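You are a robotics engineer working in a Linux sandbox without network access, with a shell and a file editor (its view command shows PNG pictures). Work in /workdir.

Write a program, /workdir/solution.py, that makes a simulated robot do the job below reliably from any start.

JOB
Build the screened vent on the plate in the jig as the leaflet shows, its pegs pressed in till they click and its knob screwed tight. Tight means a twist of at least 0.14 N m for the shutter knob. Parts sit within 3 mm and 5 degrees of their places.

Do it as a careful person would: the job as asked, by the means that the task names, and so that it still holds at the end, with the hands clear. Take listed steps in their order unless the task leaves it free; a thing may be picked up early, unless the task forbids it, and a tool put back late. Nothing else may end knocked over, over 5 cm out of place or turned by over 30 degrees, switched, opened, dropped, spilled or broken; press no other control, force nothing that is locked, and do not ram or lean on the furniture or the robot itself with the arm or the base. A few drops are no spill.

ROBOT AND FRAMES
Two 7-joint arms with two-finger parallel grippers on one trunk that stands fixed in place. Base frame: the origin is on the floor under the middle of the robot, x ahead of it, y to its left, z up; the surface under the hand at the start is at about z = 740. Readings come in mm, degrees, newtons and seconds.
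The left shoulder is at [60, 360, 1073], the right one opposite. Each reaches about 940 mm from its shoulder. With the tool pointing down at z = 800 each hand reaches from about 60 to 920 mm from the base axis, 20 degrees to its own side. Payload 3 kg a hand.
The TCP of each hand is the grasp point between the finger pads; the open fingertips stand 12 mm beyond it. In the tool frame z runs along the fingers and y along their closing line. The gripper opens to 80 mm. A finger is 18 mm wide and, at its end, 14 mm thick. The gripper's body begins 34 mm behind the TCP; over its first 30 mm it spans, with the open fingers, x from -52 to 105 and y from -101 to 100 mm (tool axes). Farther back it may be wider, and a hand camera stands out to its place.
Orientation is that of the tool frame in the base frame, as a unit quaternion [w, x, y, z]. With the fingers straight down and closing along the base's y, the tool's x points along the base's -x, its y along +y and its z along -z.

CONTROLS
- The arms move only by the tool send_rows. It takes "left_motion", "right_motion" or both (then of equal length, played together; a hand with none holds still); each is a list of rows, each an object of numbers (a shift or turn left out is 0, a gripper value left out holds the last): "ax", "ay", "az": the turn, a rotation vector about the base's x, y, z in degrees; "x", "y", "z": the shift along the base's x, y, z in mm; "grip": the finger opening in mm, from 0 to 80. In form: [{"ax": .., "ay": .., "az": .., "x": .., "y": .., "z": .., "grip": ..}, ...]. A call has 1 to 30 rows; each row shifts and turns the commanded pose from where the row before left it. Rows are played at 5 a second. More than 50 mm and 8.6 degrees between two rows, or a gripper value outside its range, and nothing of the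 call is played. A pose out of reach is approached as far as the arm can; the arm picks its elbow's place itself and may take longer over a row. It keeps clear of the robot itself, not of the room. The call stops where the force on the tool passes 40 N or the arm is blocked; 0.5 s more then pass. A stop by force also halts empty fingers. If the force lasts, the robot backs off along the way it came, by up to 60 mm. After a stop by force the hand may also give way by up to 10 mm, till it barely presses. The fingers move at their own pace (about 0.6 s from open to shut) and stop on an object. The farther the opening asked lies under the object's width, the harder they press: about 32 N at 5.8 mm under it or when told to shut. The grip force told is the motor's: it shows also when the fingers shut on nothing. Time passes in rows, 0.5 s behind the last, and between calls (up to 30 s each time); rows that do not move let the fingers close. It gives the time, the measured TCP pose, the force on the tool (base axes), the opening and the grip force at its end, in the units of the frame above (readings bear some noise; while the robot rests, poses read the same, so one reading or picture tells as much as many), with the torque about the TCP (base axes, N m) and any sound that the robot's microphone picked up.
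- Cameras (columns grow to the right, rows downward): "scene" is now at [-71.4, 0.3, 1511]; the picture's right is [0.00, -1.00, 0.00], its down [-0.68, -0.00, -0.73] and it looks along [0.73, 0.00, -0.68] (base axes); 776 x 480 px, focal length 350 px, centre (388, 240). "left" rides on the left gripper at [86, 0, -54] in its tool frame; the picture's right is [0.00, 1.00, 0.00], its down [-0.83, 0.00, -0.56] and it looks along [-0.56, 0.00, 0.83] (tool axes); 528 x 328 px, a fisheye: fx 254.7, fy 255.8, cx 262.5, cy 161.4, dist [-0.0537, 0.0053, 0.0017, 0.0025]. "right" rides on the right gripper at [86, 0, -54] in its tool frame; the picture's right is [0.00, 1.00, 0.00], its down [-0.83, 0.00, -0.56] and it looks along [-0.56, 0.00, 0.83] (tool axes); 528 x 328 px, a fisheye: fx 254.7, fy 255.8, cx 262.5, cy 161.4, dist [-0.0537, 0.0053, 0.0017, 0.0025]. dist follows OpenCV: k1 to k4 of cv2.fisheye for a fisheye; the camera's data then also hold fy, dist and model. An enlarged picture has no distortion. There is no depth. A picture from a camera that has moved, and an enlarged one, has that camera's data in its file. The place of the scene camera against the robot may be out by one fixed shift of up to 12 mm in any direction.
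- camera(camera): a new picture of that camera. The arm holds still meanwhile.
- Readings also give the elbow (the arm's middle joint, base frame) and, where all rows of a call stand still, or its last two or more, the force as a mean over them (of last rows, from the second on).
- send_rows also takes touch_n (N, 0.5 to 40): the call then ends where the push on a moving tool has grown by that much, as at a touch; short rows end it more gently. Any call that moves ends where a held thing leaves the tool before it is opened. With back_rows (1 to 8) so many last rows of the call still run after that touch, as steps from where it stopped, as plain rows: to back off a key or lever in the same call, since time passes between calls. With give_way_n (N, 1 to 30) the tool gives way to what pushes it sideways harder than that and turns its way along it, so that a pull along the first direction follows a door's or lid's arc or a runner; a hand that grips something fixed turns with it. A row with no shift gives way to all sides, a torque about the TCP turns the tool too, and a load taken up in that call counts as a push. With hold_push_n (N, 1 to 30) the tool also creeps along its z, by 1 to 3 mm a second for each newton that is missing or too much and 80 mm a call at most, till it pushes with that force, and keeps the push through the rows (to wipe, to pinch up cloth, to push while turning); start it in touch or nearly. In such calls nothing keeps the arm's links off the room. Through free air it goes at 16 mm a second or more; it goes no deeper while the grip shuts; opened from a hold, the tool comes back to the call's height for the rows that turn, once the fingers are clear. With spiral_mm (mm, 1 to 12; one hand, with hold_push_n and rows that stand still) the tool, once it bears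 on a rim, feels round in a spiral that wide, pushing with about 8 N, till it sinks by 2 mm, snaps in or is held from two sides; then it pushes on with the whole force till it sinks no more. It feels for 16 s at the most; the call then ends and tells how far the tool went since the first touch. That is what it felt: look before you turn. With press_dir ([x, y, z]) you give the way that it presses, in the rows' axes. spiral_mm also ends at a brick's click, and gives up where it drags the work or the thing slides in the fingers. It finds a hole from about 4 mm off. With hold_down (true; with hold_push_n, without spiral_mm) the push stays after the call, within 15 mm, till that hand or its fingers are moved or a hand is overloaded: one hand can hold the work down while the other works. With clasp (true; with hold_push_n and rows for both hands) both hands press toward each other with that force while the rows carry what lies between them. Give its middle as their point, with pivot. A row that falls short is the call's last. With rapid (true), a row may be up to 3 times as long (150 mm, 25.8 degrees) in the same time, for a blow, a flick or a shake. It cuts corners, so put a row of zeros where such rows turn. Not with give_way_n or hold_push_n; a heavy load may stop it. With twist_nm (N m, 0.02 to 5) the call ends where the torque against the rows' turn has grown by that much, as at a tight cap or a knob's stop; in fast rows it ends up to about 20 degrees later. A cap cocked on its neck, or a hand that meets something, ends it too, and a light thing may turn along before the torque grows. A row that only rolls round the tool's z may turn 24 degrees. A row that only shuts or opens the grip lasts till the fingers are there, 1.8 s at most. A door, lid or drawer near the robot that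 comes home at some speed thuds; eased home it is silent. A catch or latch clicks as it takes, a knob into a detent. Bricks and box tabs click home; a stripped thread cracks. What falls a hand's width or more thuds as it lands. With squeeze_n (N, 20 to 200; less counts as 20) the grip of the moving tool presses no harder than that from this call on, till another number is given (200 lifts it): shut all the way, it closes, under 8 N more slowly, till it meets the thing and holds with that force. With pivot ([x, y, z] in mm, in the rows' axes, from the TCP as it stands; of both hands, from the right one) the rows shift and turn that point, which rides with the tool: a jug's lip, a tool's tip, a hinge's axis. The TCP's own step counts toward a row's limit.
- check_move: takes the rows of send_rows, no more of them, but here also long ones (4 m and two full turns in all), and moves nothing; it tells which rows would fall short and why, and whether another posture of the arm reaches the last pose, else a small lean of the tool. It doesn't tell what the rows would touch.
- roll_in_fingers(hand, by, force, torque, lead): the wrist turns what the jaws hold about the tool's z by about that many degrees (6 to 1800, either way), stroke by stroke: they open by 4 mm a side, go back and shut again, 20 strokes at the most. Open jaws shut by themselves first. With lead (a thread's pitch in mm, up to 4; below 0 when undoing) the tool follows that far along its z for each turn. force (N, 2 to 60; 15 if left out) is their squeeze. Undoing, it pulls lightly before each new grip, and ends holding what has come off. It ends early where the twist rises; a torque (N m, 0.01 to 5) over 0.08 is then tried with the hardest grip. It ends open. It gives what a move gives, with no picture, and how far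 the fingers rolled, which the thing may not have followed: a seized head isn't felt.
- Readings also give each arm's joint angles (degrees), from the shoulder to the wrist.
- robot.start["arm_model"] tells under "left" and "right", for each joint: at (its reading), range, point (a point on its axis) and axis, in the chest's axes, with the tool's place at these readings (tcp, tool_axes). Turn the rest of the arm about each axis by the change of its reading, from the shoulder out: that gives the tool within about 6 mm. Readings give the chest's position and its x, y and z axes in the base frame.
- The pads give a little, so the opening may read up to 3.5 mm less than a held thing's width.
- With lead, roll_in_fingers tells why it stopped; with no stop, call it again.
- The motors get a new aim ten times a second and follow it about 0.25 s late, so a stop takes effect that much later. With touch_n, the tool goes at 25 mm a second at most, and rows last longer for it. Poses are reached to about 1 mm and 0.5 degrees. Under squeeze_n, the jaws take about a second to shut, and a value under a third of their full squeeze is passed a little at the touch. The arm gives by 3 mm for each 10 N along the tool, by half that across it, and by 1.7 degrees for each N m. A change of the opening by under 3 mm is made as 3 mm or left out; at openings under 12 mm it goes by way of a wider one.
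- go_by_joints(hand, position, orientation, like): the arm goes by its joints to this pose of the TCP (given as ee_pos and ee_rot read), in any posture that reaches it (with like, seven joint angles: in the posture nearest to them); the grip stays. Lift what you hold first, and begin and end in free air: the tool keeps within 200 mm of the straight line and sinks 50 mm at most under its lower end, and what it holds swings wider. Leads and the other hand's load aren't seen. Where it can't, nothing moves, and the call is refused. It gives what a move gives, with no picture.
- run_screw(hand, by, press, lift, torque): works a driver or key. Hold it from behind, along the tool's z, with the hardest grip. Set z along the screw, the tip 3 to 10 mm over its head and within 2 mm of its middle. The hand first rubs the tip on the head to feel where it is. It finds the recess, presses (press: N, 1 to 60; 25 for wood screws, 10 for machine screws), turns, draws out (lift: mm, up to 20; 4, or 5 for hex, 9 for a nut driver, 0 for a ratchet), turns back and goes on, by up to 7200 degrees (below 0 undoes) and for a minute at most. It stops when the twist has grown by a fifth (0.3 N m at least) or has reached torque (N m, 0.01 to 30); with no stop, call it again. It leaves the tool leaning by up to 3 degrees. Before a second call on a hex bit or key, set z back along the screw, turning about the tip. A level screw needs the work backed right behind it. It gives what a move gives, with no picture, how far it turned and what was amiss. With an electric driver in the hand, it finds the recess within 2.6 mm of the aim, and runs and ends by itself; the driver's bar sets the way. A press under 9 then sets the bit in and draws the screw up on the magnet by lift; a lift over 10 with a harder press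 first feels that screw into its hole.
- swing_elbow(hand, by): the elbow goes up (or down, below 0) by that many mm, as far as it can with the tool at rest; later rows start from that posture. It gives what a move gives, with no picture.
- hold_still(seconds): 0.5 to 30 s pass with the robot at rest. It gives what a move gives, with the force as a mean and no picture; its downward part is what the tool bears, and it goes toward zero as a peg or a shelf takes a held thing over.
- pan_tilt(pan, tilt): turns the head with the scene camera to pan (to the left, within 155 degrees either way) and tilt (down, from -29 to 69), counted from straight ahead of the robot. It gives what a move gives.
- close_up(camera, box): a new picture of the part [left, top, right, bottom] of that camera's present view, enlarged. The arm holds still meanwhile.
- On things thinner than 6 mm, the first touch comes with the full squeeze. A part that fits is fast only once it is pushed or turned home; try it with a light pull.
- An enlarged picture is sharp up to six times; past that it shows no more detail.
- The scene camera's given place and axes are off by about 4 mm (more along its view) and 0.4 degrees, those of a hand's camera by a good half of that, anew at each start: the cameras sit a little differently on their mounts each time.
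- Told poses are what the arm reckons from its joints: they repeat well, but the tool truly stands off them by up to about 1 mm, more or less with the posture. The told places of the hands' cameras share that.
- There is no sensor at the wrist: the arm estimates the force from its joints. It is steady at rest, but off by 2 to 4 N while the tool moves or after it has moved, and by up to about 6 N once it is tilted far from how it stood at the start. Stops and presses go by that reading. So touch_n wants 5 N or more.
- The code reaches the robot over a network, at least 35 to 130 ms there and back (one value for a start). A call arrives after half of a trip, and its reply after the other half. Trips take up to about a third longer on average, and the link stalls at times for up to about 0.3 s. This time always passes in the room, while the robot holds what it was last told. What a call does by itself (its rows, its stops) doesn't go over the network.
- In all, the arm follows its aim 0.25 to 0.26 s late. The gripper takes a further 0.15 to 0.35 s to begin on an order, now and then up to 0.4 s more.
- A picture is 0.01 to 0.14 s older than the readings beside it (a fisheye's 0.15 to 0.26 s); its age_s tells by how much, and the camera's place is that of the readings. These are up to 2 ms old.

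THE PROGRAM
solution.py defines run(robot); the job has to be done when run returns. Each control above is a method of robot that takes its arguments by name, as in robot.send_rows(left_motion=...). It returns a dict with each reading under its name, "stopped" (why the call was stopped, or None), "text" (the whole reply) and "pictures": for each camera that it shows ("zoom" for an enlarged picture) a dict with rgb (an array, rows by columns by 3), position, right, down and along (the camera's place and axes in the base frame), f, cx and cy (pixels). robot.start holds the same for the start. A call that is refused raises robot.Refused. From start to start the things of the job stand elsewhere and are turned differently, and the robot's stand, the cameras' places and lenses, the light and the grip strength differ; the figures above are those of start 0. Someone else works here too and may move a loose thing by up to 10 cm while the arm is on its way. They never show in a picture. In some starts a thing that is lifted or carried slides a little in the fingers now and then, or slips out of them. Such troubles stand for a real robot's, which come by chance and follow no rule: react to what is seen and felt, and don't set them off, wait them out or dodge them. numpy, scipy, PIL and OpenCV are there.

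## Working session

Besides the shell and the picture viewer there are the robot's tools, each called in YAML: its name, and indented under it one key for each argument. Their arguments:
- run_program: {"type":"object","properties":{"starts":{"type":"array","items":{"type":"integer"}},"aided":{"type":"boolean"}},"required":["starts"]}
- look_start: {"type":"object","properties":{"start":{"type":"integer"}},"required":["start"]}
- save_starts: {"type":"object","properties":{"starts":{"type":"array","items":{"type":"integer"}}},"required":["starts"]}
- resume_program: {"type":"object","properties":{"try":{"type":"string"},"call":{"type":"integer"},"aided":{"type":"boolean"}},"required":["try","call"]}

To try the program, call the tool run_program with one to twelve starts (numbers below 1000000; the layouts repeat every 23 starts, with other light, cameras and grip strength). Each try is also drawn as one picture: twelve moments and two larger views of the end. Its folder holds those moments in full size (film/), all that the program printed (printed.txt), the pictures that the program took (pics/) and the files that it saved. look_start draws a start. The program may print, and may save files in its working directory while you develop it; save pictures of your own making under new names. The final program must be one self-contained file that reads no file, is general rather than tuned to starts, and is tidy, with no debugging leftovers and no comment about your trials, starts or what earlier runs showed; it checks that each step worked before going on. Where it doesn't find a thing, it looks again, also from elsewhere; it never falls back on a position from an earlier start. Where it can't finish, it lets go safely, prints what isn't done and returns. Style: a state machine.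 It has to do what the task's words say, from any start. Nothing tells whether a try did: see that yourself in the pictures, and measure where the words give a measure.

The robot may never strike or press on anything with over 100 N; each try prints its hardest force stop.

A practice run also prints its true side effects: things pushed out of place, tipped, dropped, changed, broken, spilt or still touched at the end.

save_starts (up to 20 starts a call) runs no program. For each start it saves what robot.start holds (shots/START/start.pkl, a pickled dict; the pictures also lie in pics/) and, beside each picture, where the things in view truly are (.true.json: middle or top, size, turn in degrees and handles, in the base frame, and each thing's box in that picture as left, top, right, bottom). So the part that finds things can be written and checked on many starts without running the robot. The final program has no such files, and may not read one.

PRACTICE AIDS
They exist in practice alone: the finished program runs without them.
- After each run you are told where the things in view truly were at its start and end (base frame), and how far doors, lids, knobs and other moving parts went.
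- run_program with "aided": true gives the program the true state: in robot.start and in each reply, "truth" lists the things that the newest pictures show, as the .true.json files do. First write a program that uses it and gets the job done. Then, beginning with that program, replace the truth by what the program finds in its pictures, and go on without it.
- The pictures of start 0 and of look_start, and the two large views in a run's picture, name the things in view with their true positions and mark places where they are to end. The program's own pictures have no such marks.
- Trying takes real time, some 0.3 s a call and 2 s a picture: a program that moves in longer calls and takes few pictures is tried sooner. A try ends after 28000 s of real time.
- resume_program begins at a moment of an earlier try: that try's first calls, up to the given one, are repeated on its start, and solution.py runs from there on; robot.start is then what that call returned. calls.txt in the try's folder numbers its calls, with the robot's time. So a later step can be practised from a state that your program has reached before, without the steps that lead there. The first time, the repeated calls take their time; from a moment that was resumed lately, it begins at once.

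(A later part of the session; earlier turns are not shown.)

```bash
cd /workdir && cat solution.py | head -50 && ls runs | tail -20 && cat dev/lg && W=220 dev/lg 047_start121 | tail -70
```

```text
import sys; sys.path.insert(0,'/workdir/dev')
from harness import *
def run(robot):
    s=1 if int(abs(robot.start['right_ee_pos'][0])*10)%2 else -1
    Job.hover=(lambda f: lambda j,plan,h,tol: f(j,plan._replace(goal=shifted(plan.goal,4*s*Y)) if plan.hand.part.shape is GUIDE else plan,h,tol))(Job.hover)
    Job.fit_pegs=lambda j: State.DONE
    go(robot)
042_start69
043_start71
044_start71
045_start69
046_start112
046_start113
046_start114
046_start115
046_start116
046_start117
046_start118
046_start119
046_start120
046_start121
046_start122
046_start145
047_start112
047_start115
047_start119
047_start121
#!/bin/bash
# lg RUN [from] [to]
cat /workdir/runs/$1*/log.txt | awk -v a=${2:-0} -v b=${3:-99999} '($1+0>=a && $1+0<=b) || $1+0==0' | grep -v -E "locate | joints |swing_elbow|measure [a-z]*<[^>]*>$|=  True|= True|fetch |line_up |^ +[0-9]+ += +Plan|^    [a-z~]|^ +[~^]" | sed -e 's/ z\[-\?0.0, -\?0.0, 1.0\]//g' -e 's/send_rows //' -e 's/  */ /g' | cut -c1-${W:-190}
 503 take_stock 
 505 seen 1 Fit 0.67/0.68 <917.9 436.7 740.2 y89.2> [919.0, 436.0, 751.0] yaw89.0 tilt0 [740.0, 762.0]
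 507 seen 2 Fit 0.69/0.70 <918.1 436.4 738.5 y89.1> [919.0, 436.0, 751.0] yaw89.0 tilt0 [740.0, 762.0]
 510 seen 1 Fit 0.55/0.58 <639.5 -136.8 740.1 y-187.6> [641.0, -137.0, 749.0] yaw172.0 tilt0 [740.0, 758.0]
 512 seen 2 Fit 0.59/0.66 <639.5 -136.3 739.6 y-187.5 z[-0.0, -0.03, 1.0]> [641.0, -137.0, 749.0] yaw172.0 tilt0 [740.0, 758.0]
 514 seen 1 Fit 0.49/0.56 <727.3 -288.1 739.3 y-25.0 z[0.02, -0.01, 1.0]> [728.0, -289.0, 749.0] yaw-25.0 tilt0 [740.0, 758.0]
 516 seen 2 Fit 0.44/0.48 <727.3 -288.1 738.8 y-25.1> [728.0, -289.0, 749.0] yaw-25.0 tilt0 [740.0, 758.0]
 518 seen 1 Fit 0.61/0.66 <877.6 -138.7 739.5 y0.0> [878.0, -139.0, 758.0] yaw-147.0 tilt0 [740.0, 777.0]
 520 seen 2 Fit 0.54/0.56 <877.5 -138.5 738.8 y0.1> [878.0, -139.0, 758.0] yaw-147.0 tilt0 [740.0, 777.0]
 522 > go_by_joints right 0 {'hand': 'right', 'position': [380.0, -540.0, 980.0], 'like': [0, 0, 0, 130, 0, 50, 0], 'orientation': [0.0, 0.0, 1.0, 0.0]} [379.4, -539.8, 980.7] F [0.6, 0.1, -0.3] T [0.12, 0.1, 0.03] gap 8
 524 seen 1 Fit 0.54/0.56 <743.7 226.7 748.7 y11.5 z[0.97, 0.2, 0.14]> [730.0, 223.0, 747.0] yaw104.0 tilt82 [734.0, 759.0]
 526 seen 2 Fit 0.56/0.60 <743.9 226.9 749.8 y11.7 z[0.97, 0.2, 0.14]> [730.0, 223.0, 747.0] yaw104.0 tilt82 [734.0, 759.0]
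 528 seen 1 Fit 0.64/0.67 <640.4 150.8 748.9 y-44.3 z[0.71, -0.69, 0.15]> [631.0, 160.0, 747.0] yaw-169.0 tilt82 [734.0, 759.0]
 530 seen 2 Fit 0.54/0.54 <640.5 150.7 749.3 y-44.4 z[0.71, -0.69, 0.14]> [631.0, 160.0, 747.0] yaw-169.0 tilt82 [734.0, 759.0]
 532 seen 1 Fit 0.51/0.54 <545.7 21.8 746.1 y-187.2 z[-0.98, 0.12, 0.14]> [562.0, 19.0, 747.0] yaw-63.0 tilt82 [734.0, 759.0]
 534 seen 2 Fit 0.49/0.51 <546.5 21.7 748.6 y-187.4 z[-0.98, 0.13, 0.14]> [562.0, 19.0, 747.0] yaw-63.0 tilt82 [734.0, 759.0]
 537 seen 1 Fit 0.48/0.49 <616.0 -13.5 750.2 y-226.8 z[-0.67, 0.71, 0.21]> [627.0, -24.0, 747.0] yaw-101.0 tilt82 [734.0, 759.0]
 539 seen 2 Fit 0.40/0.41 <616.2 -13.7 749.8 y-226.1 z[-0.69, 0.71, 0.14]> [627.0, -24.0, 747.0] yaw-101.0 tilt82 [734.0, 759.0]
 539 STATE SHUTTER
 542 seen 1 Fit 0.68/0.69 <918.0 436.7 739.5 y89.2> [919.0, 436.0, 751.0] yaw89.0 tilt0 [740.0, 762.0]
 545 seen 2 Fit 0.68/0.70 <918.1 436.1 738.8 y89.1> [919.0, 436.0, 751.0] yaw89.0 tilt0 [740.0, 762.0]
 545 plan_push shutter<917.9 436.3 740.0 y89.1>
 545 tight inf
 545 = plan_direct Plan inf left g<-75.9 0.0 15.6 y0.0 z[0.64, 0.0, -0.77]> op59 goal<808.2 71.8 768.0 y-90.1> 
 545 = plan_by_stages Plan inf None gNone op0 goalNone 
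 545 TROUBLE the shutter cannot be taken where it lies
 546 take_stock 
 548 seen 1 Fit 0.68/0.70 <918.1 436.5 740.6 y89.2> [919.0, 436.0, 751.0] yaw89.0 tilt0 [740.0, 762.0]
 550 seen 2 Fit 0.70/0.72 <918.2 436.3 739.2 y89.1> [919.0, 436.0, 751.0] yaw89.0 tilt0 [740.0, 762.0]
 553 seen 1 Fit 0.54/0.56 <639.5 -137.1 740.3 y-187.6> [641.0, -137.0, 749.0] yaw172.0 tilt0 [740.0, 758.0]
 555 seen 2 Fit 0.57/0.65 <639.5 -136.3 740.4 y-187.6 z[-0.01, -0.04, 1.0]> [641.0, -137.0, 749.0] yaw172.0 tilt0 [740.0, 758.0]
 557 seen 1 Fit 0.49/0.58 <727.8 -286.7 738.9 y-25.1 z[-0.04, -0.1, 0.99]> [728.0, -289.0, 749.0] yaw-25.0 tilt0 [740.0, 758.0]
 559 seen 2 Fit 0.45/0.48 <726.9 -288.3 739.4 y-25.1> [728.0, -289.0, 749.0] yaw-25.0 tilt0 [740.0, 758.0]
 561 seen 1 Fit 0.58/0.64 <877.3 -138.7 739.7 y0.1> [878.0, -139.0, 758.0] yaw-147.0 tilt0 [740.0, 777.0]
 563 seen 2 Fit 0.53/0.54 <877.5 -137.8 739.6 y-0.1 z[-0.01, -0.03, 1.0]> [878.0, -139.0, 758.0] yaw-147.0 tilt0 [740.0, 777.0]
 565 > go_by_joints right 0 {'hand': 'right', 'position': [380.0, -540.0, 980.0], 'like': [0, 0, 0, 130, 0, 50, 0], 'orientation': [0.0, 0.0, 1.0, 0.0]} [379.8, -539.7, 980.0] F [0.3, -0.1, -1.0] T [0.18, 0.13, 0.05] gap
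 567 seen 1 Fit 0.51/0.56 <743.8 226.4 747.3 y12.0 z[0.97, 0.21, 0.14]> [730.0, 223.0, 747.0] yaw104.0 tilt82 [734.0, 759.0]
 569 seen 2 Fit 0.56/0.62 <744.0 226.5 748.0 y12.0 z[0.97, 0.21, 0.14]> [730.0, 223.0, 747.0] yaw104.0 tilt82 [734.0, 759.0]
 571 seen 1 Fit 0.62/0.66 <640.6 150.9 749.2 y-44.2 z[0.71, -0.69, 0.15]> [631.0, 160.0, 747.0] yaw-169.0 tilt82 [734.0, 759.0]
 573 seen 2 Fit 0.54/0.54 <640.5 150.8 749.0 y-44.3 z[0.71, -0.69, 0.14]> [631.0, 160.0, 747.0] yaw-169.0 tilt82 [734.0, 759.0]
 575 seen 1 Fit 0.50/0.53 <545.7 21.8 746.7 y-187.4 z[-0.98, 0.13, 0.14]> [562.0, 19.0, 747.0] yaw-63.0 tilt82 [734.0, 759.0]
 577 seen 2 Fit 0.51/0.53 <546.5 21.8 748.8 y-187.5 z[-0.98, 0.13, 0.14]> [562.0, 19.0, 747.0] yaw-63.0 tilt82 [734.0, 759.0]
 580 seen 1 Fit 0.51/0.53 <614.2 -12.4 744.7 y-226.4 z[-0.67, 0.71, 0.22]> [627.0, -24.0, 747.0] yaw-101.0 tilt82 [734.0, 759.0]
 582 seen 2 Fit 0.40/0.43 <615.8 -13.1 748.2 y-225.8 z[-0.69, 0.71, 0.14]> [627.0, -24.0, 747.0] yaw-101.0 tilt82 [734.0, 759.0]
 582 STATE SHUTTER
 585 seen 1 Fit 0.68/0.69 <917.9 436.9 739.8 y89.2> [919.0, 436.0, 751.0] yaw89.0 tilt0 [740.0, 762.0]
 588 seen 2 Fit 0.70/0.71 <918.1 436.8 739.1 y89.1> [919.0, 436.0, 751.0] yaw89.0 tilt0 [740.0, 762.0]
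 588 plan_push shutter<917.8 436.9 740.0 y89.1>
 588 tight inf
 588 = plan_direct Plan inf left g<-75.9 0.0 15.6 y0.0 z[0.64, 0.0, -0.77]> op59 goal<808.2 71.8 768.0 y-90.1> 
 588 = plan_by_stages Plan inf None gNone op0 goalNone 
 588 TROUBLE the shutter cannot be taken where it lies
 588 take_stock 
 590 seen 1 Fit 0.68/0.70 <918.1 436.7 739.5 y89.2> [919.0, 436.0, 751.0] yaw89.0 tilt0 [740.0, 762.0]
 592 seen 2 Fit 0.71/0.72 <918.2 436.5 738.9 y89.1> [919.0, 436.0, 751.0] yaw89.0 tilt0 [740.0, 762.0]
 595 seen 1 Fit 0.56/0.58 <639.6 -136.8 740.2 y-187.5> [641.0, -137.0, 749.0] yaw172.0 tilt0 [740.0, 758.0]
 597 seen 2 Fit 0.59/0.66 <639.6 -136.2 739.7 y-187.5 z[-0.0, -0.03, 1.0]> [641.0, -137.0, 749.0] yaw172.0 tilt0 [740.0, 758.0]
 599 seen 1 Fit 0.44/0.50 <727.2 -288.1 739.6 y-25.1> [728.0, -289.0, 749.0] yaw-25.0 tilt0 [740.0, 758.0]
 601 seen 2 Fit 0.46/0.48 <727.2 -288.2 739.6 y-25.1> [728.0, -289.0, 749.0] yaw-25.0 tilt0 [740.0, 758.0]
 603 seen 1 Fit 0.60/0.65 <877.2 -138.8 739.7 y-0.1> [878.0, -139.0, 758.0] yaw-147.0 tilt0 [740.0, 777.0]
 605 seen 2 Fit 0.58/0.60 <877.6 -138.1 739.6 y0.0 z[-0.01, -0.02, 1.0]> [878.0, -139.0, 758.0] yaw-147.0 tilt0 [740.0, 777.0]
 607 > go_by_joints right 0 {'hand': 'right', 'position': [380.0, -540.0, 980.0], 'like': [0, 0, 0, 130, 0, 50, 0], 'orientation': [0.0, 0.0, 1.0, 0.0]} [380.2, -539.9, 979.9] F [0.1, -0.3, 0.0] T [0.24, 0.09, 0.05] gap 
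 609 seen 1 Fit 0.55/0.59 <744.0 226.5 748.3 y12.1 z[0.97, 0.21, 0.15]> [730.0, 223.0, 747.0] yaw104.0 tilt82 [734.0, 759.0]
 611 seen 2 Fit 0.58/0.62 <744.1 226.6 749.4 y12.0 z[0.97, 0.21, 0.14]> [730.0, 223.0, 747.0] yaw104.0 tilt82 [734.0, 759.0]
 613 seen 1 Fit 0.62/0.66 <640.7 150.5 749.5 y-44.2 z[0.71, -0.69, 0.15]> [631.0, 160.0, 747.0] yaw-169.0 tilt82 [734.0, 759.0]
 615 seen 2 Fit 0.62/0.65 <640.4 150.5 748.3 y-44.4 z[0.71, -0.69, 0.14]> [631.0, 160.0, 747.0] yaw-169.0 tilt82 [734.0, 759.0]
 617 seen 1 Fit 0.51/0.53 <545.4 21.7 746.2 y-187.1 z[-0.98, 0.12, 0.14]> [562.0, 19.0, 747.0] yaw-63.0 tilt82 [734.0, 759.0]
 619 seen 2 Fit 0.49/0.51 <546.5 21.6 749.2 y-187.4 z[-0.98, 0.13, 0.14]> [562.0, 19.0, 747.0] yaw-63.0 tilt82 [734.0, 759.0]
 622 seen 1 Fit 0.52/0.55 <614.4 -12.4 744.8 y-226.5 z[-0.67, 0.71, 0.22]> [627.0, -24.0, 747.0] yaw-101.0 tilt82 [734.0, 759.0]
 624 seen 2 Fit 0.42/0.44 <615.9 -13.0 748.6 y-225.8 z[-0.69, 0.71, 0.14]> [627.0, -24.0, 747.0] yaw-101.0 tilt82 [734.0, 759.0]
```

```bash
cd /workdir && wc -l src/*.py && cat src/g_handling.py
```

```text
   180 src/a_geometry.py
   160 src/b_shapes.py
   169 src/c_vision.py
   248 src/d_arms.py
   321 src/e_bench.py
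   124 src/f_grasps.py
   359 src/g_handling.py
   468 src/h_job.py
  2029 total

# ---------------------------------------------------------------- taking and putting down

HOVER = 45.0
STAGING_COST, TIGHT_COST, BAD_GRASP_COST = 4.0, 6.0, 3.0
KNOB_ON_SIDE = [pose(Z * 21.5, turn(Y * 100) @ turn(Z * spin)) for spin in range(0, 360, 30)]
STAGES = [np.array([x, y, TABLE_HEIGHT]) for x in (480, 420, 540) for y in range(-330, 331, 55)]


def tilt_of(part):
    return angle_between(part.pose[:3, 2], Z)


def grasps_to_carry(part):
    if part.shape is PEG:
        return peg_grasps_to_carry(part.pose)
    if part.shape is KNOB:
        return round_grasps(19, 31, range(-135, 136, 15), np.multiply(SIDES, max(tilt_of(part) - 45, 0)))
    depths = {SCREEN: (4.2,), SHUTTER: (9.5, 7), GUIDE: (14, 9, 5)}[part.shape]
    return bar_grasps(part.shape, depths, (0,) if part.shape is SCREEN else (0, -8, 8, -14, 14))


def last_grasps(grasps, endings):
    """For each hand, the grasps that serve best at the goal."""
    return {hand: grasps.best(costs, 25) for hand, (costs, _) in endings.items()}


def still_there(part, seen):
    """Whether a fit bears out where a part was just measured; from close by, round parts show few sharp edges."""
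    least = HABITS[part.shape].least_score * (0.45 if part.shape.turned else 0.7)
    return seen.share > least and apart(seen.pose, part.pose)[0] < 5


def as_tilted(part, t):
    """The pose in which a part, tilted as it is now, touches the table where it is to lie at pose t."""
    rotation = t[:3, :3] @ laid_flat(part.shape, part.pose)[:3, :3].T @ part.pose[:3, :3]
    lowest = part.shape.boxes.at(pose(rotation=rotation)).corners()[..., 2].min()
    return pose((*t[:2, 3], TABLE_HEIGHT - lowest), rotation)


class Handling:
    """Plans and makes the moves that bring a part from one place to another."""

    def __init__(self, bench):
        self.bench = bench

    def rate(self, hand, grasps, part, t=None):
        """Rates grasps of a part at a pose, or else where it lies, where a miss asks for more room and another way."""
        t, margin, bad = (part.pose, min(part.misses, 2), part.bad_grasps) if t is None else (t, 0, [])
        costs = rate(hand, grasps, t, self.bench.boxes(part).grown(margin) + TABLE, part.shape.boxes)
        return costs + BAD_GRASP_COST * sum(alike(t @ grasps.tools, tool) for tool in bad)

    def endings(self, part, grasps, goals):
        """For each hand, each grasp's least cost at the goals (pairs of pose and cost), and which goal that is."""
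        table = {hand: np.array([self.rate(hand, grasps, part, t) + cost for t, cost in goals])
                 for hand in self.bench.hands}
        return {hand: (grasps.costs + costs.min(0), costs.argmin(0)) for hand, costs in table.items()}

    def plan_direct(self, part, grasps, goals, endings):
        plans = []
        for hand, (costs, which) in endings.items():
            costs = costs + self.rate(hand, grasps, part)
            i = costs.argmin()
            plans.append(Plan(costs[i], hand, grasps.tools[i], grasps.widths[i], grasps.openings[i],
                              goals[which[i]][0]))
        return cheapest(plans)

    def free_stages(self, part):
        """Poses on the table, near the robot, where the part would lie well clear of everything."""
        yaws = range(0, 360, 30)
        others, places = self.bench.boxes(part), []
        for place in sorted(STAGES, key=lambda place: abs(place[1] - part.middle[1] / 2) + 3 * abs(place[0] - 480)):
            poses = np.array([lying(part.shape, place, yaw) for yaw in yaws])
            poses = poses[part.shape.boxes.clearance(poses, others, 50) >= 50]
            places += [poses] if len(poses) else []
        return places

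    def plan_by_stages(self, part, lasts):
        """The best move to a free place where the part can be taken anew with one of the last grasps of a hand.

        A toppled knob that cannot be stood up in one move is laid on its side there.
        """
        carry = grasps_to_carry(part)
        firsts = {hand: carry.best(carry.costs + self.rate(hand, carry, part), 40)
                  for hand in self.bench.hands}
        plans, sidelong = [], KNOB_ON_SIDE if part.shape is KNOB and tilt_of(part) > 45 else []
        for rank, poses in enumerate(self.free_stages(part)[:14]):
            for t in poses:
                onward = min(np.min(last.costs + self.rate(hand, last, part, t), initial=np.inf)
                             for hand, last in lasts.items())
                goals = [(0, t), (2, as_tilted(part, t))] + [(2 * STAGING_COST, t @ tipped) for tipped in sidelong]
                for (hand, first), (extra, goal) in itertools.product(firsts.items(), goals):
                    if np.isfinite(onward) and len(first.costs):
                        costs = first.costs + self.rate(hand, first, part, goal)
                        i = costs.argmin()
                        cost = costs[i] + extra + onward + 0.1 * rank + apart(part.pose, t)[1] / 400
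                        plans.append(Plan(cost, hand, first.tools[i], first.widths[i], first.openings[i], goal))
            if rank >= 2 and np.isfinite(cheapest(plans).cost):
                break
        return cheapest(plans)

    def tightness(self, part, carry, t=None):
        """The least cost of taking a part at a pose, or else where it lies."""
        return min(np.min(carry.costs + self.rate(hand, carry, part, t)) for hand in self.bench.hands)

    def free_runs(self, part):
        """For each way in which a part can be slid to a place where it can be taken: the best length and its cost."""
        others, carry, runs = self.bench.boxes(part), grasps_to_carry(part), np.arange(20, 141, 15)
        carry, leeway = carry.best(carry.costs, 200), min(part.shape.boxes.clearance(part.pose, others)[0], 0) - 4
        for way in map(direction, range(0, 360, 15)):
            ends = np.array([shifted(part.pose, way * run) for run in runs])
            rooms = part.shape.boxes.clearance(ends, others)
            costs = [self.tightness(part, carry, t) + run / 40 - room / 6 for t, run, room in
                     zip(ends[np.minimum.accumulate(rooms) > leeway], runs, rooms)]
            if np.isfinite(costs).any():
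                yield way, runs[np.argmin(costs)], min(costs)

    def plan_push(self, part):
        """The best push out of a tight place, from the plan's grasp to its goal; a peg may be hooked by its head."""
        obstacles, pushers, plans = self.bench.boxes(part).grown(-1.5) + TABLE, pointing_poses((0, -1, 1)), []
        corners, centre = part.corners, np.average(part.boxes.middle, 0, part.boxes.half.prod(1))
        levels = [corners[:, 2].min() + 0.22 * np.ptp(corners[:, 2])] + [part.pose[2, 3] + 4.2] * (part.shape is PEG)
        for (way, run, cost), (hooked, level) in itertools.product(self.free_runs(part), enumerate(levels)):
            along, across = np.abs(way @ pushers.tools[:, :3, :2]).T
            behind = np.max((centre - corners[corners[:, 2] > level]) @ way)
            behind += 2 + (9 - 5 * hooked) * along + pushers.widths / 2 * across
            starts = pose((*centre[:2], level)) @ pushers.tools
            starts[:, :3, 3] -= np.outer(behind, way)
            sweeps = pushers._replace(tools=starts)
            for hand in self.bench.hands:
                costs = np.zeros(len(starts))
                for by in np.linspace(0, run + 2, 5):
                    costs = np.maximum(costs, rate(hand, sweeps, pose(way * by), obstacles, NOTHING))
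                    i = np.argmin(costs + pushers.costs)
                    if by > min(run, 45):
                        plans.append(Plan(costs[i] + pushers.costs[i] + cost + 3 * hooked + 5 * (by < run), hand,
                                          starts[i], 0, pushers.openings[i], shifted(starts[i], way * by)))
        return cheapest(plans)

    def push(self, part, plan):
        hand, way = plan.hand, plan.goal[:3, 3] - plan.grasp[:3, 3]
        self.bench.travel(hand, raised(plan.grasp, HOVER))
        view = hand.look(part.boxes.grown(8).corners())
        seen = self.see_thing(view, part, part.pose)
        if not still_there(part, seen):
            return
        hand.grip(plan.opening)
        start = shifted(plan.grasp, (seen.pose[:3, 3] - part.pose[:3, 3]) * [1, 1, 0])
        hand.shift(view.tool, raised(start, 12), 12, touch_n=12)
        if hand.correct(start, 2, touch_n=8):
            raise Trouble(f"the fingers met something beside the {part.shape.name}")
        log('   pushing from', fmt(hand.tool), fmt(start))
        hand.move(shifted(hand.aim, way), 3, touch_n=9)
        part.pose = shifted(part.pose, (hand.tool[:3, 3] - start[:3, 3]) * [1, 1, 0])
        hand.move(shifted(hand.aim, -2 * unit(way)), 2)
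        hand.move(raised(hand.aim, HOVER), 12)

    def move_neighbour(self, part):
        """Puts aside the nearest loose part that can be taken, if one lies close by; tells whether it did."""
        for other in self.bench.loose(part, 110):
            self.bench.locate(other)
            carry = grasps_to_carry(other)
            plan = self.plan_by_stages(other, dict.fromkeys(self.bench.hands, carry.best(carry.costs, 25)))
            if np.isfinite(plan.cost):
                self.stage(other, plan)
                return True
        return False

    def make_room(self, part):
        """Finds a part, and gets it out of a place that is too tight for the fingers or where they kept failing."""
        self.bench.locate(part)
        for _ in range(6):
            cost = self.tightness(part, grasps_to_carry(part)) + 2 * TIGHT_COST * (part.misses >= 2)
            plan = self.plan_push(part) if cost > TIGHT_COST else Plan()
            log('   tight', round(cost, 1))
            if plan.cost < cost:
                neighbours, part.misses = self.bench.loose(part, 40), 0
                self.push(part, plan)
                self.bench.take_stock(neighbours)
            elif np.isfinite(cost) or not self.move_neighbour(part):
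                return
            self.bench.locate(part)

    def see_thing(self, view, thing, expected, hand=None):
        """Fits a standing thing in one view, close to where it is expected."""
        small = thing.shape.turned
        freedom = (3, 3, 0.3, 0.2, 0.2, 4) if small else (3, 3, 2 if thing.shape is SCREEN else 0.1, 0.05, 0.05, 2)
        held = hand.load.at(view.tool).grown(1) if hand else NOTHING
        return fit(thing.shape, expected, [view], self.bench.blockers(thing, *thing.members) + held, freedom)

    def see_held(self, hand, margin=8):
        """Measures how the part sits in the fingers; gives the view."""
        hand.check_hold()
        view = hand.look(hand.load.at(hand.tool).grown(margin).corners())
        shape, expected = hand.part.shape, view.tool @ inverse(hand.grasp)
        if shape.turned:
            seen = best_of(fit(shape, shifted(expected, by * view.camera[:3, 1]), [view], NOTHING,
                               (0.5, 1.5, 0.05, 0.1, 0.1, 0.1), 2.5, view.camera[:3, :3]) for by in (0, -3, 3))
        else:
            seen = fit(shape, expected, [view], NOTHING, (3, 1, 3, 1, 4, 1), 2.5, view.tool[:3, :3])
        log('   held', fmt(seen), 'moved', fmt(inverse(expected) @ seen.pose))
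        if seen.share > 0.7 * HABITS[shape].least_score:
            hand.grasp = inverse(seen.pose) @ view.tool
        return view

    def close_in(self, part, seen, plan, unloaded):
        """Brings the open fingers exactly to a thin part, without bearing on what it lies on."""
        hand = plan.hand
        for _ in range(3):
            if hand.reading("contact_force")[2] > unloaded + 3.5:
                hand.move(raised(hand.aim, 1.5), 1.5, rest=1)
                return
            view = hand.look(part.boxes.grown(8).corners())
            seen = self.see_thing(view, part, seen.pose)
            if not still_there(part, seen):
                raise Trouble(f"the {part.shape.name} is not between the fingers")
            lack = (seen.pose @ plan.grasp - view.tool)[:3, 3]
            if abs(lack[2]) < 0.5 and np.linalg.norm(lack) < 1.2:
                return
            hand.shift(view.tool, shifted(view.tool, 0.8 * lack), 2, touch_n=9)

    def pick(self, part, plan):
        """Takes a part and lifts it a little; false if it no longer lay as planned."""
        hand = plan.hand
        if hand.gap < 70:
            hand.grip(80)
        self.bench.travel(hand, raised(part.pose @ plan.grasp, HOVER))
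        view = hand.look(part.boxes.grown(8).corners())
        seen = self.see_thing(view, part, part.pose)
        part.misses += 1
        if not still_there(part, seen):
            return False
        hand.grip(plan.opening)
        target = seen.pose @ plan.grasp
        part.bad_grasps.append(target)
        hand.shift(view.tool, raised(target, 12), 12, touch_n=12)
        unloaded = hand.reading("contact_force")[2]
        if hand.correct(target, 2.5, touch_n=9) and apart(hand.tool, target)[0] > 2.5:
            raise Trouble(f"the fingers met something beside the {part.shape.name}")
        if part.shape is SCREEN:
            self.close_in(part, seen, plan, unloaded)
        hand.grip(0)
        if not -4 < hand.gap - plan.width < 2.5:
            raise Trouble(f"the fingers missed the {part.shape.name}")
        hand.part, hand.grasp, part.misses, part.bad_grasps = part, plan.grasp, 0, []
        stopped = hand.move(raised(hand.aim, 25), 6)
        if stopped:
            raise Trouble(stopped)
        self.see_held(hand)
        return True

    def let_go(self, hand, opening):
        part = hand.part
        part.put(hand.tool @ inverse(hand.grasp))
        hand.part = None
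        hand.grip(opening)
        hand.move(raised(hand.aim, HOVER), 12)

    def set_down(self, plan):
        """Lays the held part on the table at the plan's goal."""
        hand, part = plan.hand, plan.hand.part
        target = plan.goal @ hand.grasp
        self.bench.travel(hand, raised(target, HOVER))
        hand.correct(raised(target, 8), 12, touch_n=12)
        hand.correct(raised(target, 1.2), 1.5, touch_n=6)
        self.let_go(hand, plan.opening + 4)
        part.pose = plan.goal

    def recover(self, hand):
        """Gets a hand clear after a step that did not work; what it still holds goes back to where it lay."""
        part = hand.part
        if part and hand.gap < 3:
            last = hand.tool @ inverse(hand.grasp)
            hand.part, part.pose = None, raised(last, part.pose[2, 3] - last[2, 3])
        if not hand.part and 0.5 < hand.gap < 70:
            hand.grip(hand.gap + 6)
        hand.aim = hand.tool
        if hand.tool[2, 3] < TABLE_HEIGHT + 130:
            hand.move(raised(hand.aim, HOVER), 10)
        if hand.part:
            self.set_down(Plan(hand=hand, opening=hand.gap + 6, goal=part.pose))

    def stage(self, part, plan):
        if self.pick(part, plan):
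            self.set_down(plan)

    def fetch(self, part, grasps, goals):
        """Takes a part so that it can go to one of the goals, laying it down and taking it anew if that is better."""
        endings = self.endings(part, grasps, goals)
        for attempt in range(6):
            self.make_room(part)
            direct = self.plan_direct(part, grasps, goals, endings)
            floor = min(costs.min() for costs, _ in endings.values())
            staged = Plan()
            if direct.cost > floor + STAGING_COST * (1 + attempt):
                staged = self.plan_by_stages(part, last_grasps(grasps, endings))
            if staged.cost + STAGING_COST < direct.cost:
                self.stage(part, staged)
            elif np.isinf(direct.cost):
                part.misses += 1
                raise Trouble(f"the {part.shape.name} cannot be taken where it lies")
            elif self.pick(part, direct):
                return direct
        raise Trouble(f"the {part.shape.name} could not be taken")

    def clear_away(self, part, grasps, goals):
        """Moves a part to a free place from which it can go on to one of the goals."""
        self.make_room(part)
        plan = self.plan_by_stages(part, last_grasps(grasps, self.endings(part, grasps, goals)))
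        if np.isinf(plan.cost):
            part.misses += 1
            raise Trouble(f"the {part.shape.name} cannot be taken where it lies")
        self.stage(part, plan)

    def line_up(self, hand, base, goal, tolerance):
        """Brings the held part to a pose given in the frame of a standing thing, seeing both in one picture."""
        seen = base.pose
        for attempt in range(4):
            view = self.see_held(hand, 25)
            seen = self.see_thing(view, base, seen, hand).pose
            target = seen @ goal @ hand.grasp
            corners = hand.load.corners().reshape(-1, 3)
            lack = apply(target, corners) - apply(view.tool, corners)
            log('   lack', lack.mean(0).round(2), np.abs(lack).max(0).round(2))
            if np.abs(lack / (1, 1, 2)).max() < tolerance:
                return
            stopped = hand.shift(view.tool, between(view.tool, target, 1 if attempt == 0 else 0.8)[0], 4, touch_n=10)
            if stopped:
                raise Trouble(stopped)

    def lower(self, hand, floor, pace=1.5, beyond=7.0):
        """Lowers the held part till it bears; gives how far its origin then is above the floor."""
        def height():
            return (hand.tool @ inverse(hand.grasp))[2, 3] - floor

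        hand.move(raised(hand.aim, -max(height(), 0) - beyond), pace, touch_n=6)
        hand.check_hold()
        log('   height', round(height(), 1))
        return height()

    def feel_in(self, hand, floor, limit, sways, sink, **lowering):
        """Lowers the held part, and rubs it round with each sway while it stays over the limit; gives its height."""
        height = self.lower(hand, floor, **lowering)
        for first, second in sways:
            if height > limit:
                hand.rub(first, second, sink)
                height = self.lower(hand, floor, **lowering)
        return height

    def plan_at(self, t, grasps, without=()):
        """The best of the grasps, with either hand, of something that stays where it is."""
        obstacles, plans = self.bench.boxes(*without) + TABLE, []
        for hand in self.bench.hands:
            costs = grasps.costs + rate(hand, grasps, t, obstacles, NOTHING)
            i = costs.argmin()
            plans.append(Plan(costs[i], hand, grasps.tools[i], grasps.widths[i], grasps.openings[i], t))
        if np.isinf(cheapest(plans).cost):
            raise Trouble("the fingers cannot get there")
        return cheapest(plans)
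```

```bash
cd /workdir && W=220 dev/lg 047_start121 | head -110; ls runs/047_start121 runs/047_start121/v | head -60
```

```text
 0 STATE SURVEY
 1 calibrate left
 3 calibrated 0.76
 4 calibrate right
 6 calibrated 0.76
 9 seen 1 Fit 0.77/0.78 <810.0 71.5 767.7 y-0.1> None
 11 seen 2 Fit 0.72/0.72 <809.6 71.2 765.9 y-0.1> None
 13 seen 1 Fit 0.60/0.68 <669.9 100.9 739.4 y89.9> None
 15 seen 2 Fit 0.62/0.65 <669.3 100.4 737.2 y89.8> None
 15 take_stock [screen<822.2 293.8 740.0 y0.4>, shutter<834.5 422.8 750.0 y-263.6 z[0.04, 0.01, 1.0]>]
 17 seen 1 Fit 0.82/0.82 <809.3 287.8 753.1 y-0.1> [810.0, 288.0, 756.0] yaw0.0 tilt0 [754.0, 759.0]
 19 seen 2 Fit 0.79/0.78 <809.4 287.8 753.0 y-0.1> [810.0, 288.0, 756.0] yaw0.0 tilt0 [754.0, 759.0]
 21 seen 1 Fit 0.73/0.74 <838.0 411.0 752.9 y85.8 z[0.02, 0.13, 0.99]> [839.0, 412.0, 764.0] yaw86.0 tilt8 [740.0, 787.0]
 23 seen 2 Fit 0.72/0.73 <837.8 411.0 752.2 y85.6 z[0.03, 0.13, 0.99]> [839.0, 412.0, 764.0] yaw86.0 tilt8 [740.0, 787.0]
 25 seen 1 Fit 0.69/0.69 <809.3 331.2 739.9 y90.0> None
 27 seen 2 Fit 0.66/0.65 <809.1 331.0 739.4 y89.9> None
 27 take_stock []
 29 measure guideNone <643.8 -136.4 740.0 y-187.5>
 31 seen 1 Fit 0.55/0.57 <639.6 -136.9 740.4 y-187.6> [641.0, -137.0, 749.0] yaw172.0 tilt0 [740.0, 758.0]
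 33 seen 2 Fit 0.57/0.65 <639.4 -136.3 739.5 y-187.5 z[0.0, -0.03, 1.0]> [641.0, -137.0, 749.0] yaw172.0 tilt0 [740.0, 758.0]
 33 measure guideNone <733.0 -285.2 740.0 y-204.2>
 35 seen 1 Fit 0.47/0.52 <726.2 -288.7 739.0 y-25.0 z[0.03, 0.03, 1.0]> [728.0, -289.0, 749.0] yaw-25.0 tilt0 [740.0, 758.0]
 37 seen 2 Fit 0.43/0.46 <726.9 -288.2 739.6 y-25.1> [728.0, -289.0, 749.0] yaw-25.0 tilt0 [740.0, 758.0]
 46 measure knobNone <880.3 -136.2 740.0 y0.0>
 48 seen 1 Fit 0.63/0.68 <877.3 -138.4 739.4 y-0.0> [878.0, -139.0, 758.0] yaw-147.0 tilt0 [740.0, 777.0]
 50 seen 2 Fit 0.52/0.54 <877.5 -137.5 739.1 y0.0 z[-0.01, -0.03, 1.0]> [878.0, -139.0, 758.0] yaw-147.0 tilt0 [740.0, 777.0]
 59 measure pegNone <743.7 227.3 748.0 y12.5 z[0.96, 0.21, 0.17]>
 61 seen 1 Fit 0.50/0.54 <743.9 226.3 748.3 y11.5 z[0.97, 0.2, 0.14]> [730.0, 223.0, 747.0] yaw104.0 tilt82 [734.0, 759.0]
 63 seen 2 Fit 0.49/0.56 <744.0 226.3 748.3 y11.6 z[0.97, 0.2, 0.14]> [730.0, 223.0, 747.0] yaw104.0 tilt82 [734.0, 759.0]
 63 measure pegNone <641.5 151.1 748.0 y-43.1 z[0.72, -0.68, 0.13]>
 65 seen 1 Fit 0.62/0.66 <640.5 150.4 749.2 y-44.3 z[0.71, -0.69, 0.15]> [631.0, 160.0, 747.0] yaw-169.0 tilt82 [734.0, 759.0]
 67 seen 2 Fit 0.62/0.65 <639.8 150.3 747.2 y-44.4 z[0.71, -0.69, 0.14]> [631.0, 160.0, 747.0] yaw-169.0 tilt82 [734.0, 759.0]
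 67 measure pegNone <549.4 22.1 748.0 y-190.1 z[-0.97, 0.17, 0.17]>
 69 seen 1 Fit 0.53/0.55 <545.5 21.7 746.2 y-187.1 z[-0.98, 0.12, 0.14]> [562.0, 19.0, 747.0] yaw-63.0 tilt82 [734.0, 759.0]
 71 seen 2 Fit 0.50/0.52 <546.3 21.8 748.1 y-187.6 z[-0.98, 0.13, 0.14]> [562.0, 19.0, 747.0] yaw-63.0 tilt82 [734.0, 759.0]
 71 measure pegNone <619.1 -12.7 748.0 y-225.5 z[-0.69, 0.71, 0.14]>
 74 seen 1 Fit 0.51/0.53 <614.2 -12.7 744.5 y-226.6 z[-0.67, 0.71, 0.23]> [627.0, -24.0, 747.0] yaw-101.0 tilt82 [734.0, 759.0]
 76 seen 2 Fit 0.41/0.42 <616.0 -13.4 749.0 y-225.7 z[-0.69, 0.71, 0.14]> [627.0, -24.0, 747.0] yaw-101.0 tilt82 [734.0, 759.0]
 76 STATE SCREEN
 79 seen 1 Fit 0.84/0.84 <809.3 288.3 753.5 y-0.1> [810.0, 288.0, 756.0] yaw0.0 tilt0 [754.0, 759.0]
 81 seen 2 Fit 0.81/0.80 <809.5 288.2 753.5 y-0.2 z[0.01, -0.01, 1.0]> [810.0, 288.0, 756.0] yaw0.0 tilt0 [754.0, 759.0]
 81 tight 0.5
 81 = plan_direct Plan 1.2 left g<-29.4 0.0 14.3 y-180.0 z[0.34, 0.0, -0.94]> op55 goal<809.4 71.8 766.8 y-90.1> 
 81 pick screen<809.5 288.2 753.5 y-0.2 z[0.01, -0.01, 1.0]> Plan 1.2 left g<-29.4 0.0 14.3 y-180.0 z[0.34, 0.0, -0.94]> op55 goal<809.4 71.8 766.8 y-90.1>
 83 = see_thing Fit 0.72/0.74 <809.5 288.2 753.5 y-0.0 z[0.01, -0.01, 1.0]> 
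 85 > left 6 {'touch_n': 12} [780.6, 287.9, 780.1] F [-2.4, -0.1, 3.8] T [0.12, -0.06, -0.05] gap 55.1 
 86 > left 8 {'touch_n': 9} [780.7, 287.8, 768.7] F [-2.3, -0.7, 5.4] T [-0.09, -0.28, 0.09] gap 55.3 
 87 = see_thing Fit 0.74/0.72 <810.2 287.9 753.8 y-0.1 z[0.01, -0.01, 1.0]> 
 90 held Fit 0.75/0.70 <809.8 287.6 778.1 y-0.1 z[0.01, -0.01, 1.0]> moved <0.8 -0.4 -0.3 y-0.1>
 93 held Fit 0.70/0.67 <809.2 71.8 790.8 y-90.0 z[-0.01, -0.03, 1.0]> moved <-0.2 0.2 -2.2 y0.0 z[0.03, -0.01, 1.0]>
 93 = see_thing Fit 0.76/0.81 <809.7 70.5 767.9 y-0.1> 
 93 lack [ 0.48 -1.19 -18.12] [ 0.62 1.32 20.36]
 94 > left 8 {'touch_n': 10} [810.6, 101.1, 789.2] F [-2.0, 0.3, 1.2] T [0.2, -0.36, 0.04] gap 44.7 
 95 held Fit 0.73/0.73 <809.9 70.7 772.8 y-90.1 z[-0.0, -0.01, 1.0]> moved <-0.1 0.0 0.3 y-0.0>
 95 = see_thing Fit 0.52/0.85 <809.5 70.8 767.6 y-0.1> 
 95 lack [-0.33 0.17 -0.45] [0.35 0.18 0.9 ]
 96 > left 12 {'touch_n': 6} [811.1, 100.7, 782.9] F [-2.1, -0.1, 0.3] T [0.1, -0.26, 0.14] gap 44.7 stopped in row 9 (left hand): the force on the tool changed by as much as was asked; the commanded pose now lies on the
 96 height 0.2
 97 let_go left 55.00
 99 STATE SCREEN
 105 holds Fit 0.76/0.77 <809.8 71.3 765.3 y-89.8 z[-0.02, -0.05, 1.0]> [0.8 0.5 8. ] plate [ 0.3 -0.8 -0.6] [810.0, 71.0, 765.0] yaw-90.0 tilt0 [762.0, 767.0]
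 105 plan_at <809.5 71.8 771.0 y0.0> [screen<809.6 72.0 766.0 y-89.7 z[-0.02, -0.05, 1.0]>]
 110 > left 15 {'touch_n': 6} [811.9, 72.1, 780.5] F [-1.8, -1.2, 0.1] T [0.16, -0.43, -0.08] gap 0.0 stopped in row 13 (left hand): the force on the tool changed by as much as was asked; the commanded pose now lies on t
 112 dragged <811.7 72.1 780.4 y0.2 z[0.21, 0.0, -0.98]> [ 0.6 -1.3 3.8] [810.0, 71.0, 765.0] yaw-90.0 tilt0 [762.0, 767.0]
 113 rubbed <811.6 70.8 780.3 y0.2 z[0.21, -0.0, -0.98]> [ 0.2 -0.8 8.1] [810.0, 70.0, 765.0] yaw-90.0 tilt0 [762.0, 767.0]
 114 STATE SCREEN
 120 holds Fit 0.74/0.76 <809.7 70.5 761.2 y-89.9 z[-0.01, 0.01, 1.0]> [0.4 0.5 0.9] plate [ 0.2 -0.9 -1.1] [810.0, 70.0, 765.0] yaw-90.0 tilt0 [762.0, 767.0]
 120 STATE SHUTTER
 122 seen 1 None [919.0, 436.0, 751.0] yaw89.0 tilt0 [740.0, 762.0]
 122 = False 
 122 TROUBLE the shutter is no longer where it was
 122 take_stock 
 124 seen 1 None [919.0, 436.0, 751.0] yaw89.0 tilt0 [740.0, 762.0]
 124 = False 
 127 seen 1 Fit 0.53/0.57 <639.6 -136.8 740.1 y-187.6> [641.0, -137.0, 749.0] yaw172.0 tilt0 [740.0, 758.0]
 129 seen 2 Fit 0.55/0.62 <639.4 -136.8 739.3 y-187.5> [641.0, -137.0, 749.0] yaw172.0 tilt0 [740.0, 758.0]
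 131 seen 1 Fit 0.45/0.49 <727.2 -288.4 739.5 y-25.1> [728.0, -289.0, 749.0] yaw-25.0 tilt0 [740.0, 758.0]
 133 seen 2 Fit 0.45/0.47 <727.0 -288.3 739.8 y-25.1> [728.0, -289.0, 749.0] yaw-25.0 tilt0 [740.0, 758.0]
 135 seen 1 Fit 0.61/0.66 <877.2 -138.7 739.5 y0.0> [878.0, -139.0, 758.0] yaw-147.0 tilt0 [740.0, 777.0]
 137 seen 2 Fit 0.57/0.59 <877.5 -137.9 739.6 y0.1 z[-0.01, -0.02, 1.0]> [878.0, -139.0, 758.0] yaw-147.0 tilt0 [740.0, 777.0]
 139 > go_by_joints right 0 {'hand': 'right', 'position': [380.0, -540.0, 980.0], 'like': [0, 0, 0, 130, 0, 50, 0], 'orientation': [0.0, 0.0, 1.0, 0.0]} [379.8, -540.4, 979.9] F [0.1, -0.1, -0.1] T [0.22, 0.04, 0.05] gap
 141 seen 1 Fit 0.52/0.55 <745.0 227.0 747.4 y11.7 z[0.97, 0.2, 0.14]> [730.0, 223.0, 747.0] yaw104.0 tilt82 [734.0, 759.0]
 143 seen 2 Fit 0.43/0.52 <744.0 227.0 749.1 y11.9 z[0.97, 0.2, 0.14]> [730.0, 223.0, 747.0] yaw104.0 tilt82 [734.0, 759.0]
 145 seen 1 Fit 0.64/0.68 <640.8 150.7 749.6 y-44.3 z[0.71, -0.69, 0.15]> [631.0, 160.0, 747.0] yaw-169.0 tilt82 [734.0, 759.0]
 147 seen 2 Fit 0.59/0.60 <640.6 150.6 749.0 y-44.4 z[0.71, -0.69, 0.14]> [631.0, 160.0, 747.0] yaw-169.0 tilt82 [734.0, 759.0]
 149 seen 1 Fit 0.50/0.53 <545.6 21.7 746.7 y-187.0 z[-0.98, 0.12, 0.14]> [562.0, 19.0, 747.0] yaw-63.0 tilt82 [734.0, 759.0]
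 151 seen 2 Fit 0.50/0.51 <546.6 21.7 749.4 y-187.3 z[-0.98, 0.13, 0.14]> [562.0, 19.0, 747.0] yaw-63.0 tilt82 [734.0, 759.0]
 154 seen 1 Fit 0.52/0.55 <613.2 -12.7 741.4 y-226.1 z[-0.68, 0.7, 0.22]> [627.0, -24.0, 747.0] yaw-101.0 tilt82 [734.0, 759.0]
 156 seen 2 Fit 0.39/0.40 <616.0 -13.3 749.8 y-225.9 z[-0.69, 0.71, 0.14]> [627.0, -24.0, 747.0] yaw-101.0 tilt82 [734.0, 759.0]
 158 measure shutter<837.8 411.0 752.2 y85.6 z[0.03, 0.13, 0.99]> <912.2 436.4 740.0 y88.3 z[0.03, 0.02, 1.0]>
 160 seen 1 Fit 0.71/0.72 <917.4 436.9 740.1 y89.3 z[0.01, -0.02, 1.0]> [919.0, 436.0, 751.0] yaw89.0 tilt0 [740.0, 762.0]
 162 seen 2 Fit 0.70/0.71 <917.7 436.4 738.4 y89.1> [919.0, 436.0, 751.0] yaw89.0 tilt0 [740.0, 762.0]
 162 STATE SHUTTER
 164 seen 1 Fit 0.68/0.69 <918.1 436.9 740.0 y89.2> [919.0, 436.0, 751.0] yaw89.0 tilt0 [740.0, 762.0]
 166 seen 2 Fit 0.70/0.71 <918.2 436.3 738.4 y89.1> [919.0, 436.0, 751.0] yaw89.0 tilt0 [740.0, 762.0]
 166 plan_push shutter<917.9 436.6 740.0 y89.1>
 166 tight inf
 166 = plan_direct Plan inf left g<-75.9 0.0 15.6 y0.0 z[0.64, 0.0, -0.77]> op59 goal<808.2 71.8 768.0 y-90.1> 
 166 = plan_by_stages Plan inf None gNone op0 goalNone 
 166 TROUBLE the shutter cannot be taken where it lies
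 166 take_stock 
 168 seen 1 Fit 0.66/0.68 <917.9 436.5 739.8 y89.1> [919.0, 436.0, 751.0] yaw89.0 tilt0 [740.0, 762.0]
 170 seen 2 Fit 0.69/0.70 <918.1 436.5 739.4 y89.1> [919.0, 436.0, 751.0] yaw89.0 tilt0 [740.0, 762.0]
 173 seen 1 Fit 0.53/0.57 <639.0 -137.1 740.0 y-187.6> [641.0, -137.0, 749.0] yaw172.0 tilt0 [740.0, 758.0]
 175 seen 2 Fit 0.58/0.66 <639.0 -136.4 740.1 y-187.5 z[-0.0, -0.04, 1.0]> [641.0, -137.0, 749.0] yaw172.0 tilt0 [740.0, 758.0]
 177 seen 1 Fit 0.46/0.50 <726.9 -287.9 739.5 y-25.1> [728.0, -289.0, 749.0] yaw-25.0 tilt0 [740.0, 758.0]
 179 seen 2 Fit 0.42/0.47 <727.2 -288.1 738.7 y-25.1> [728.0, -289.0, 749.0] yaw-25.0 tilt0 [740.0, 758.0]
 181 seen 1 Fit 0.59/0.64 <877.4 -138.7 739.4 y0.1> [878.0, -139.0, 758.0] yaw-147.0 tilt0 [740.0, 777.0]
 183 seen 2 Fit 0.45/0.46 <877.0 -137.5 739.0 y-0.2 z[0.01, -0.03, 1.0]> [878.0, -139.0, 758.0] yaw-147.0 tilt0 [740.0, 777.0]
 185 > go_by_joints right 0 {'hand': 'right', 'position': [380.0, -540.0, 980.0], 'like': [0, 0, 0, 130, 0, 50, 0], 'orientation': [0.0, 0.0, 1.0, 0.0]} [379.6, -540.6, 979.9] F [1.3, -0.2, -1.4] T [-0.03, 0.22, 0.04] ga
runs/047_start121:
calls.txt
film
film.png
log.txt
pics
printed.txt
solution.py
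state0.pkl
state114.pkl
state120.pkl
state162.pkl
state202.pkl
state244.pkl
state286.pkl
state329.pkl
state371.pkl
state413.pkl
state455.pkl
state496.pkl
state539.pkl
state582.pkl
state76.pkl
state99.pkl
v

runs/047_start121/v:
0003.jpg
0006.jpg
0007.jpg
0009.jpg
0009.pkl
0011.jpg
0011.pkl
0013.jpg
0013.pkl
0015.jpg
0015.pkl
0017.jpg
0017.pkl
0019.jpg
0019.pkl
0021.jpg
0021.pkl
0023.jpg
0023.pkl
0025.jpg
0025.pkl
0027.jpg
0027.pkl
0029.jpg
0031.jpg
0031.pkl
0033.jpg
0033.pkl
0035.jpg
0035.pkl
0037.jpg
0037.pkl
0039.jpg
```

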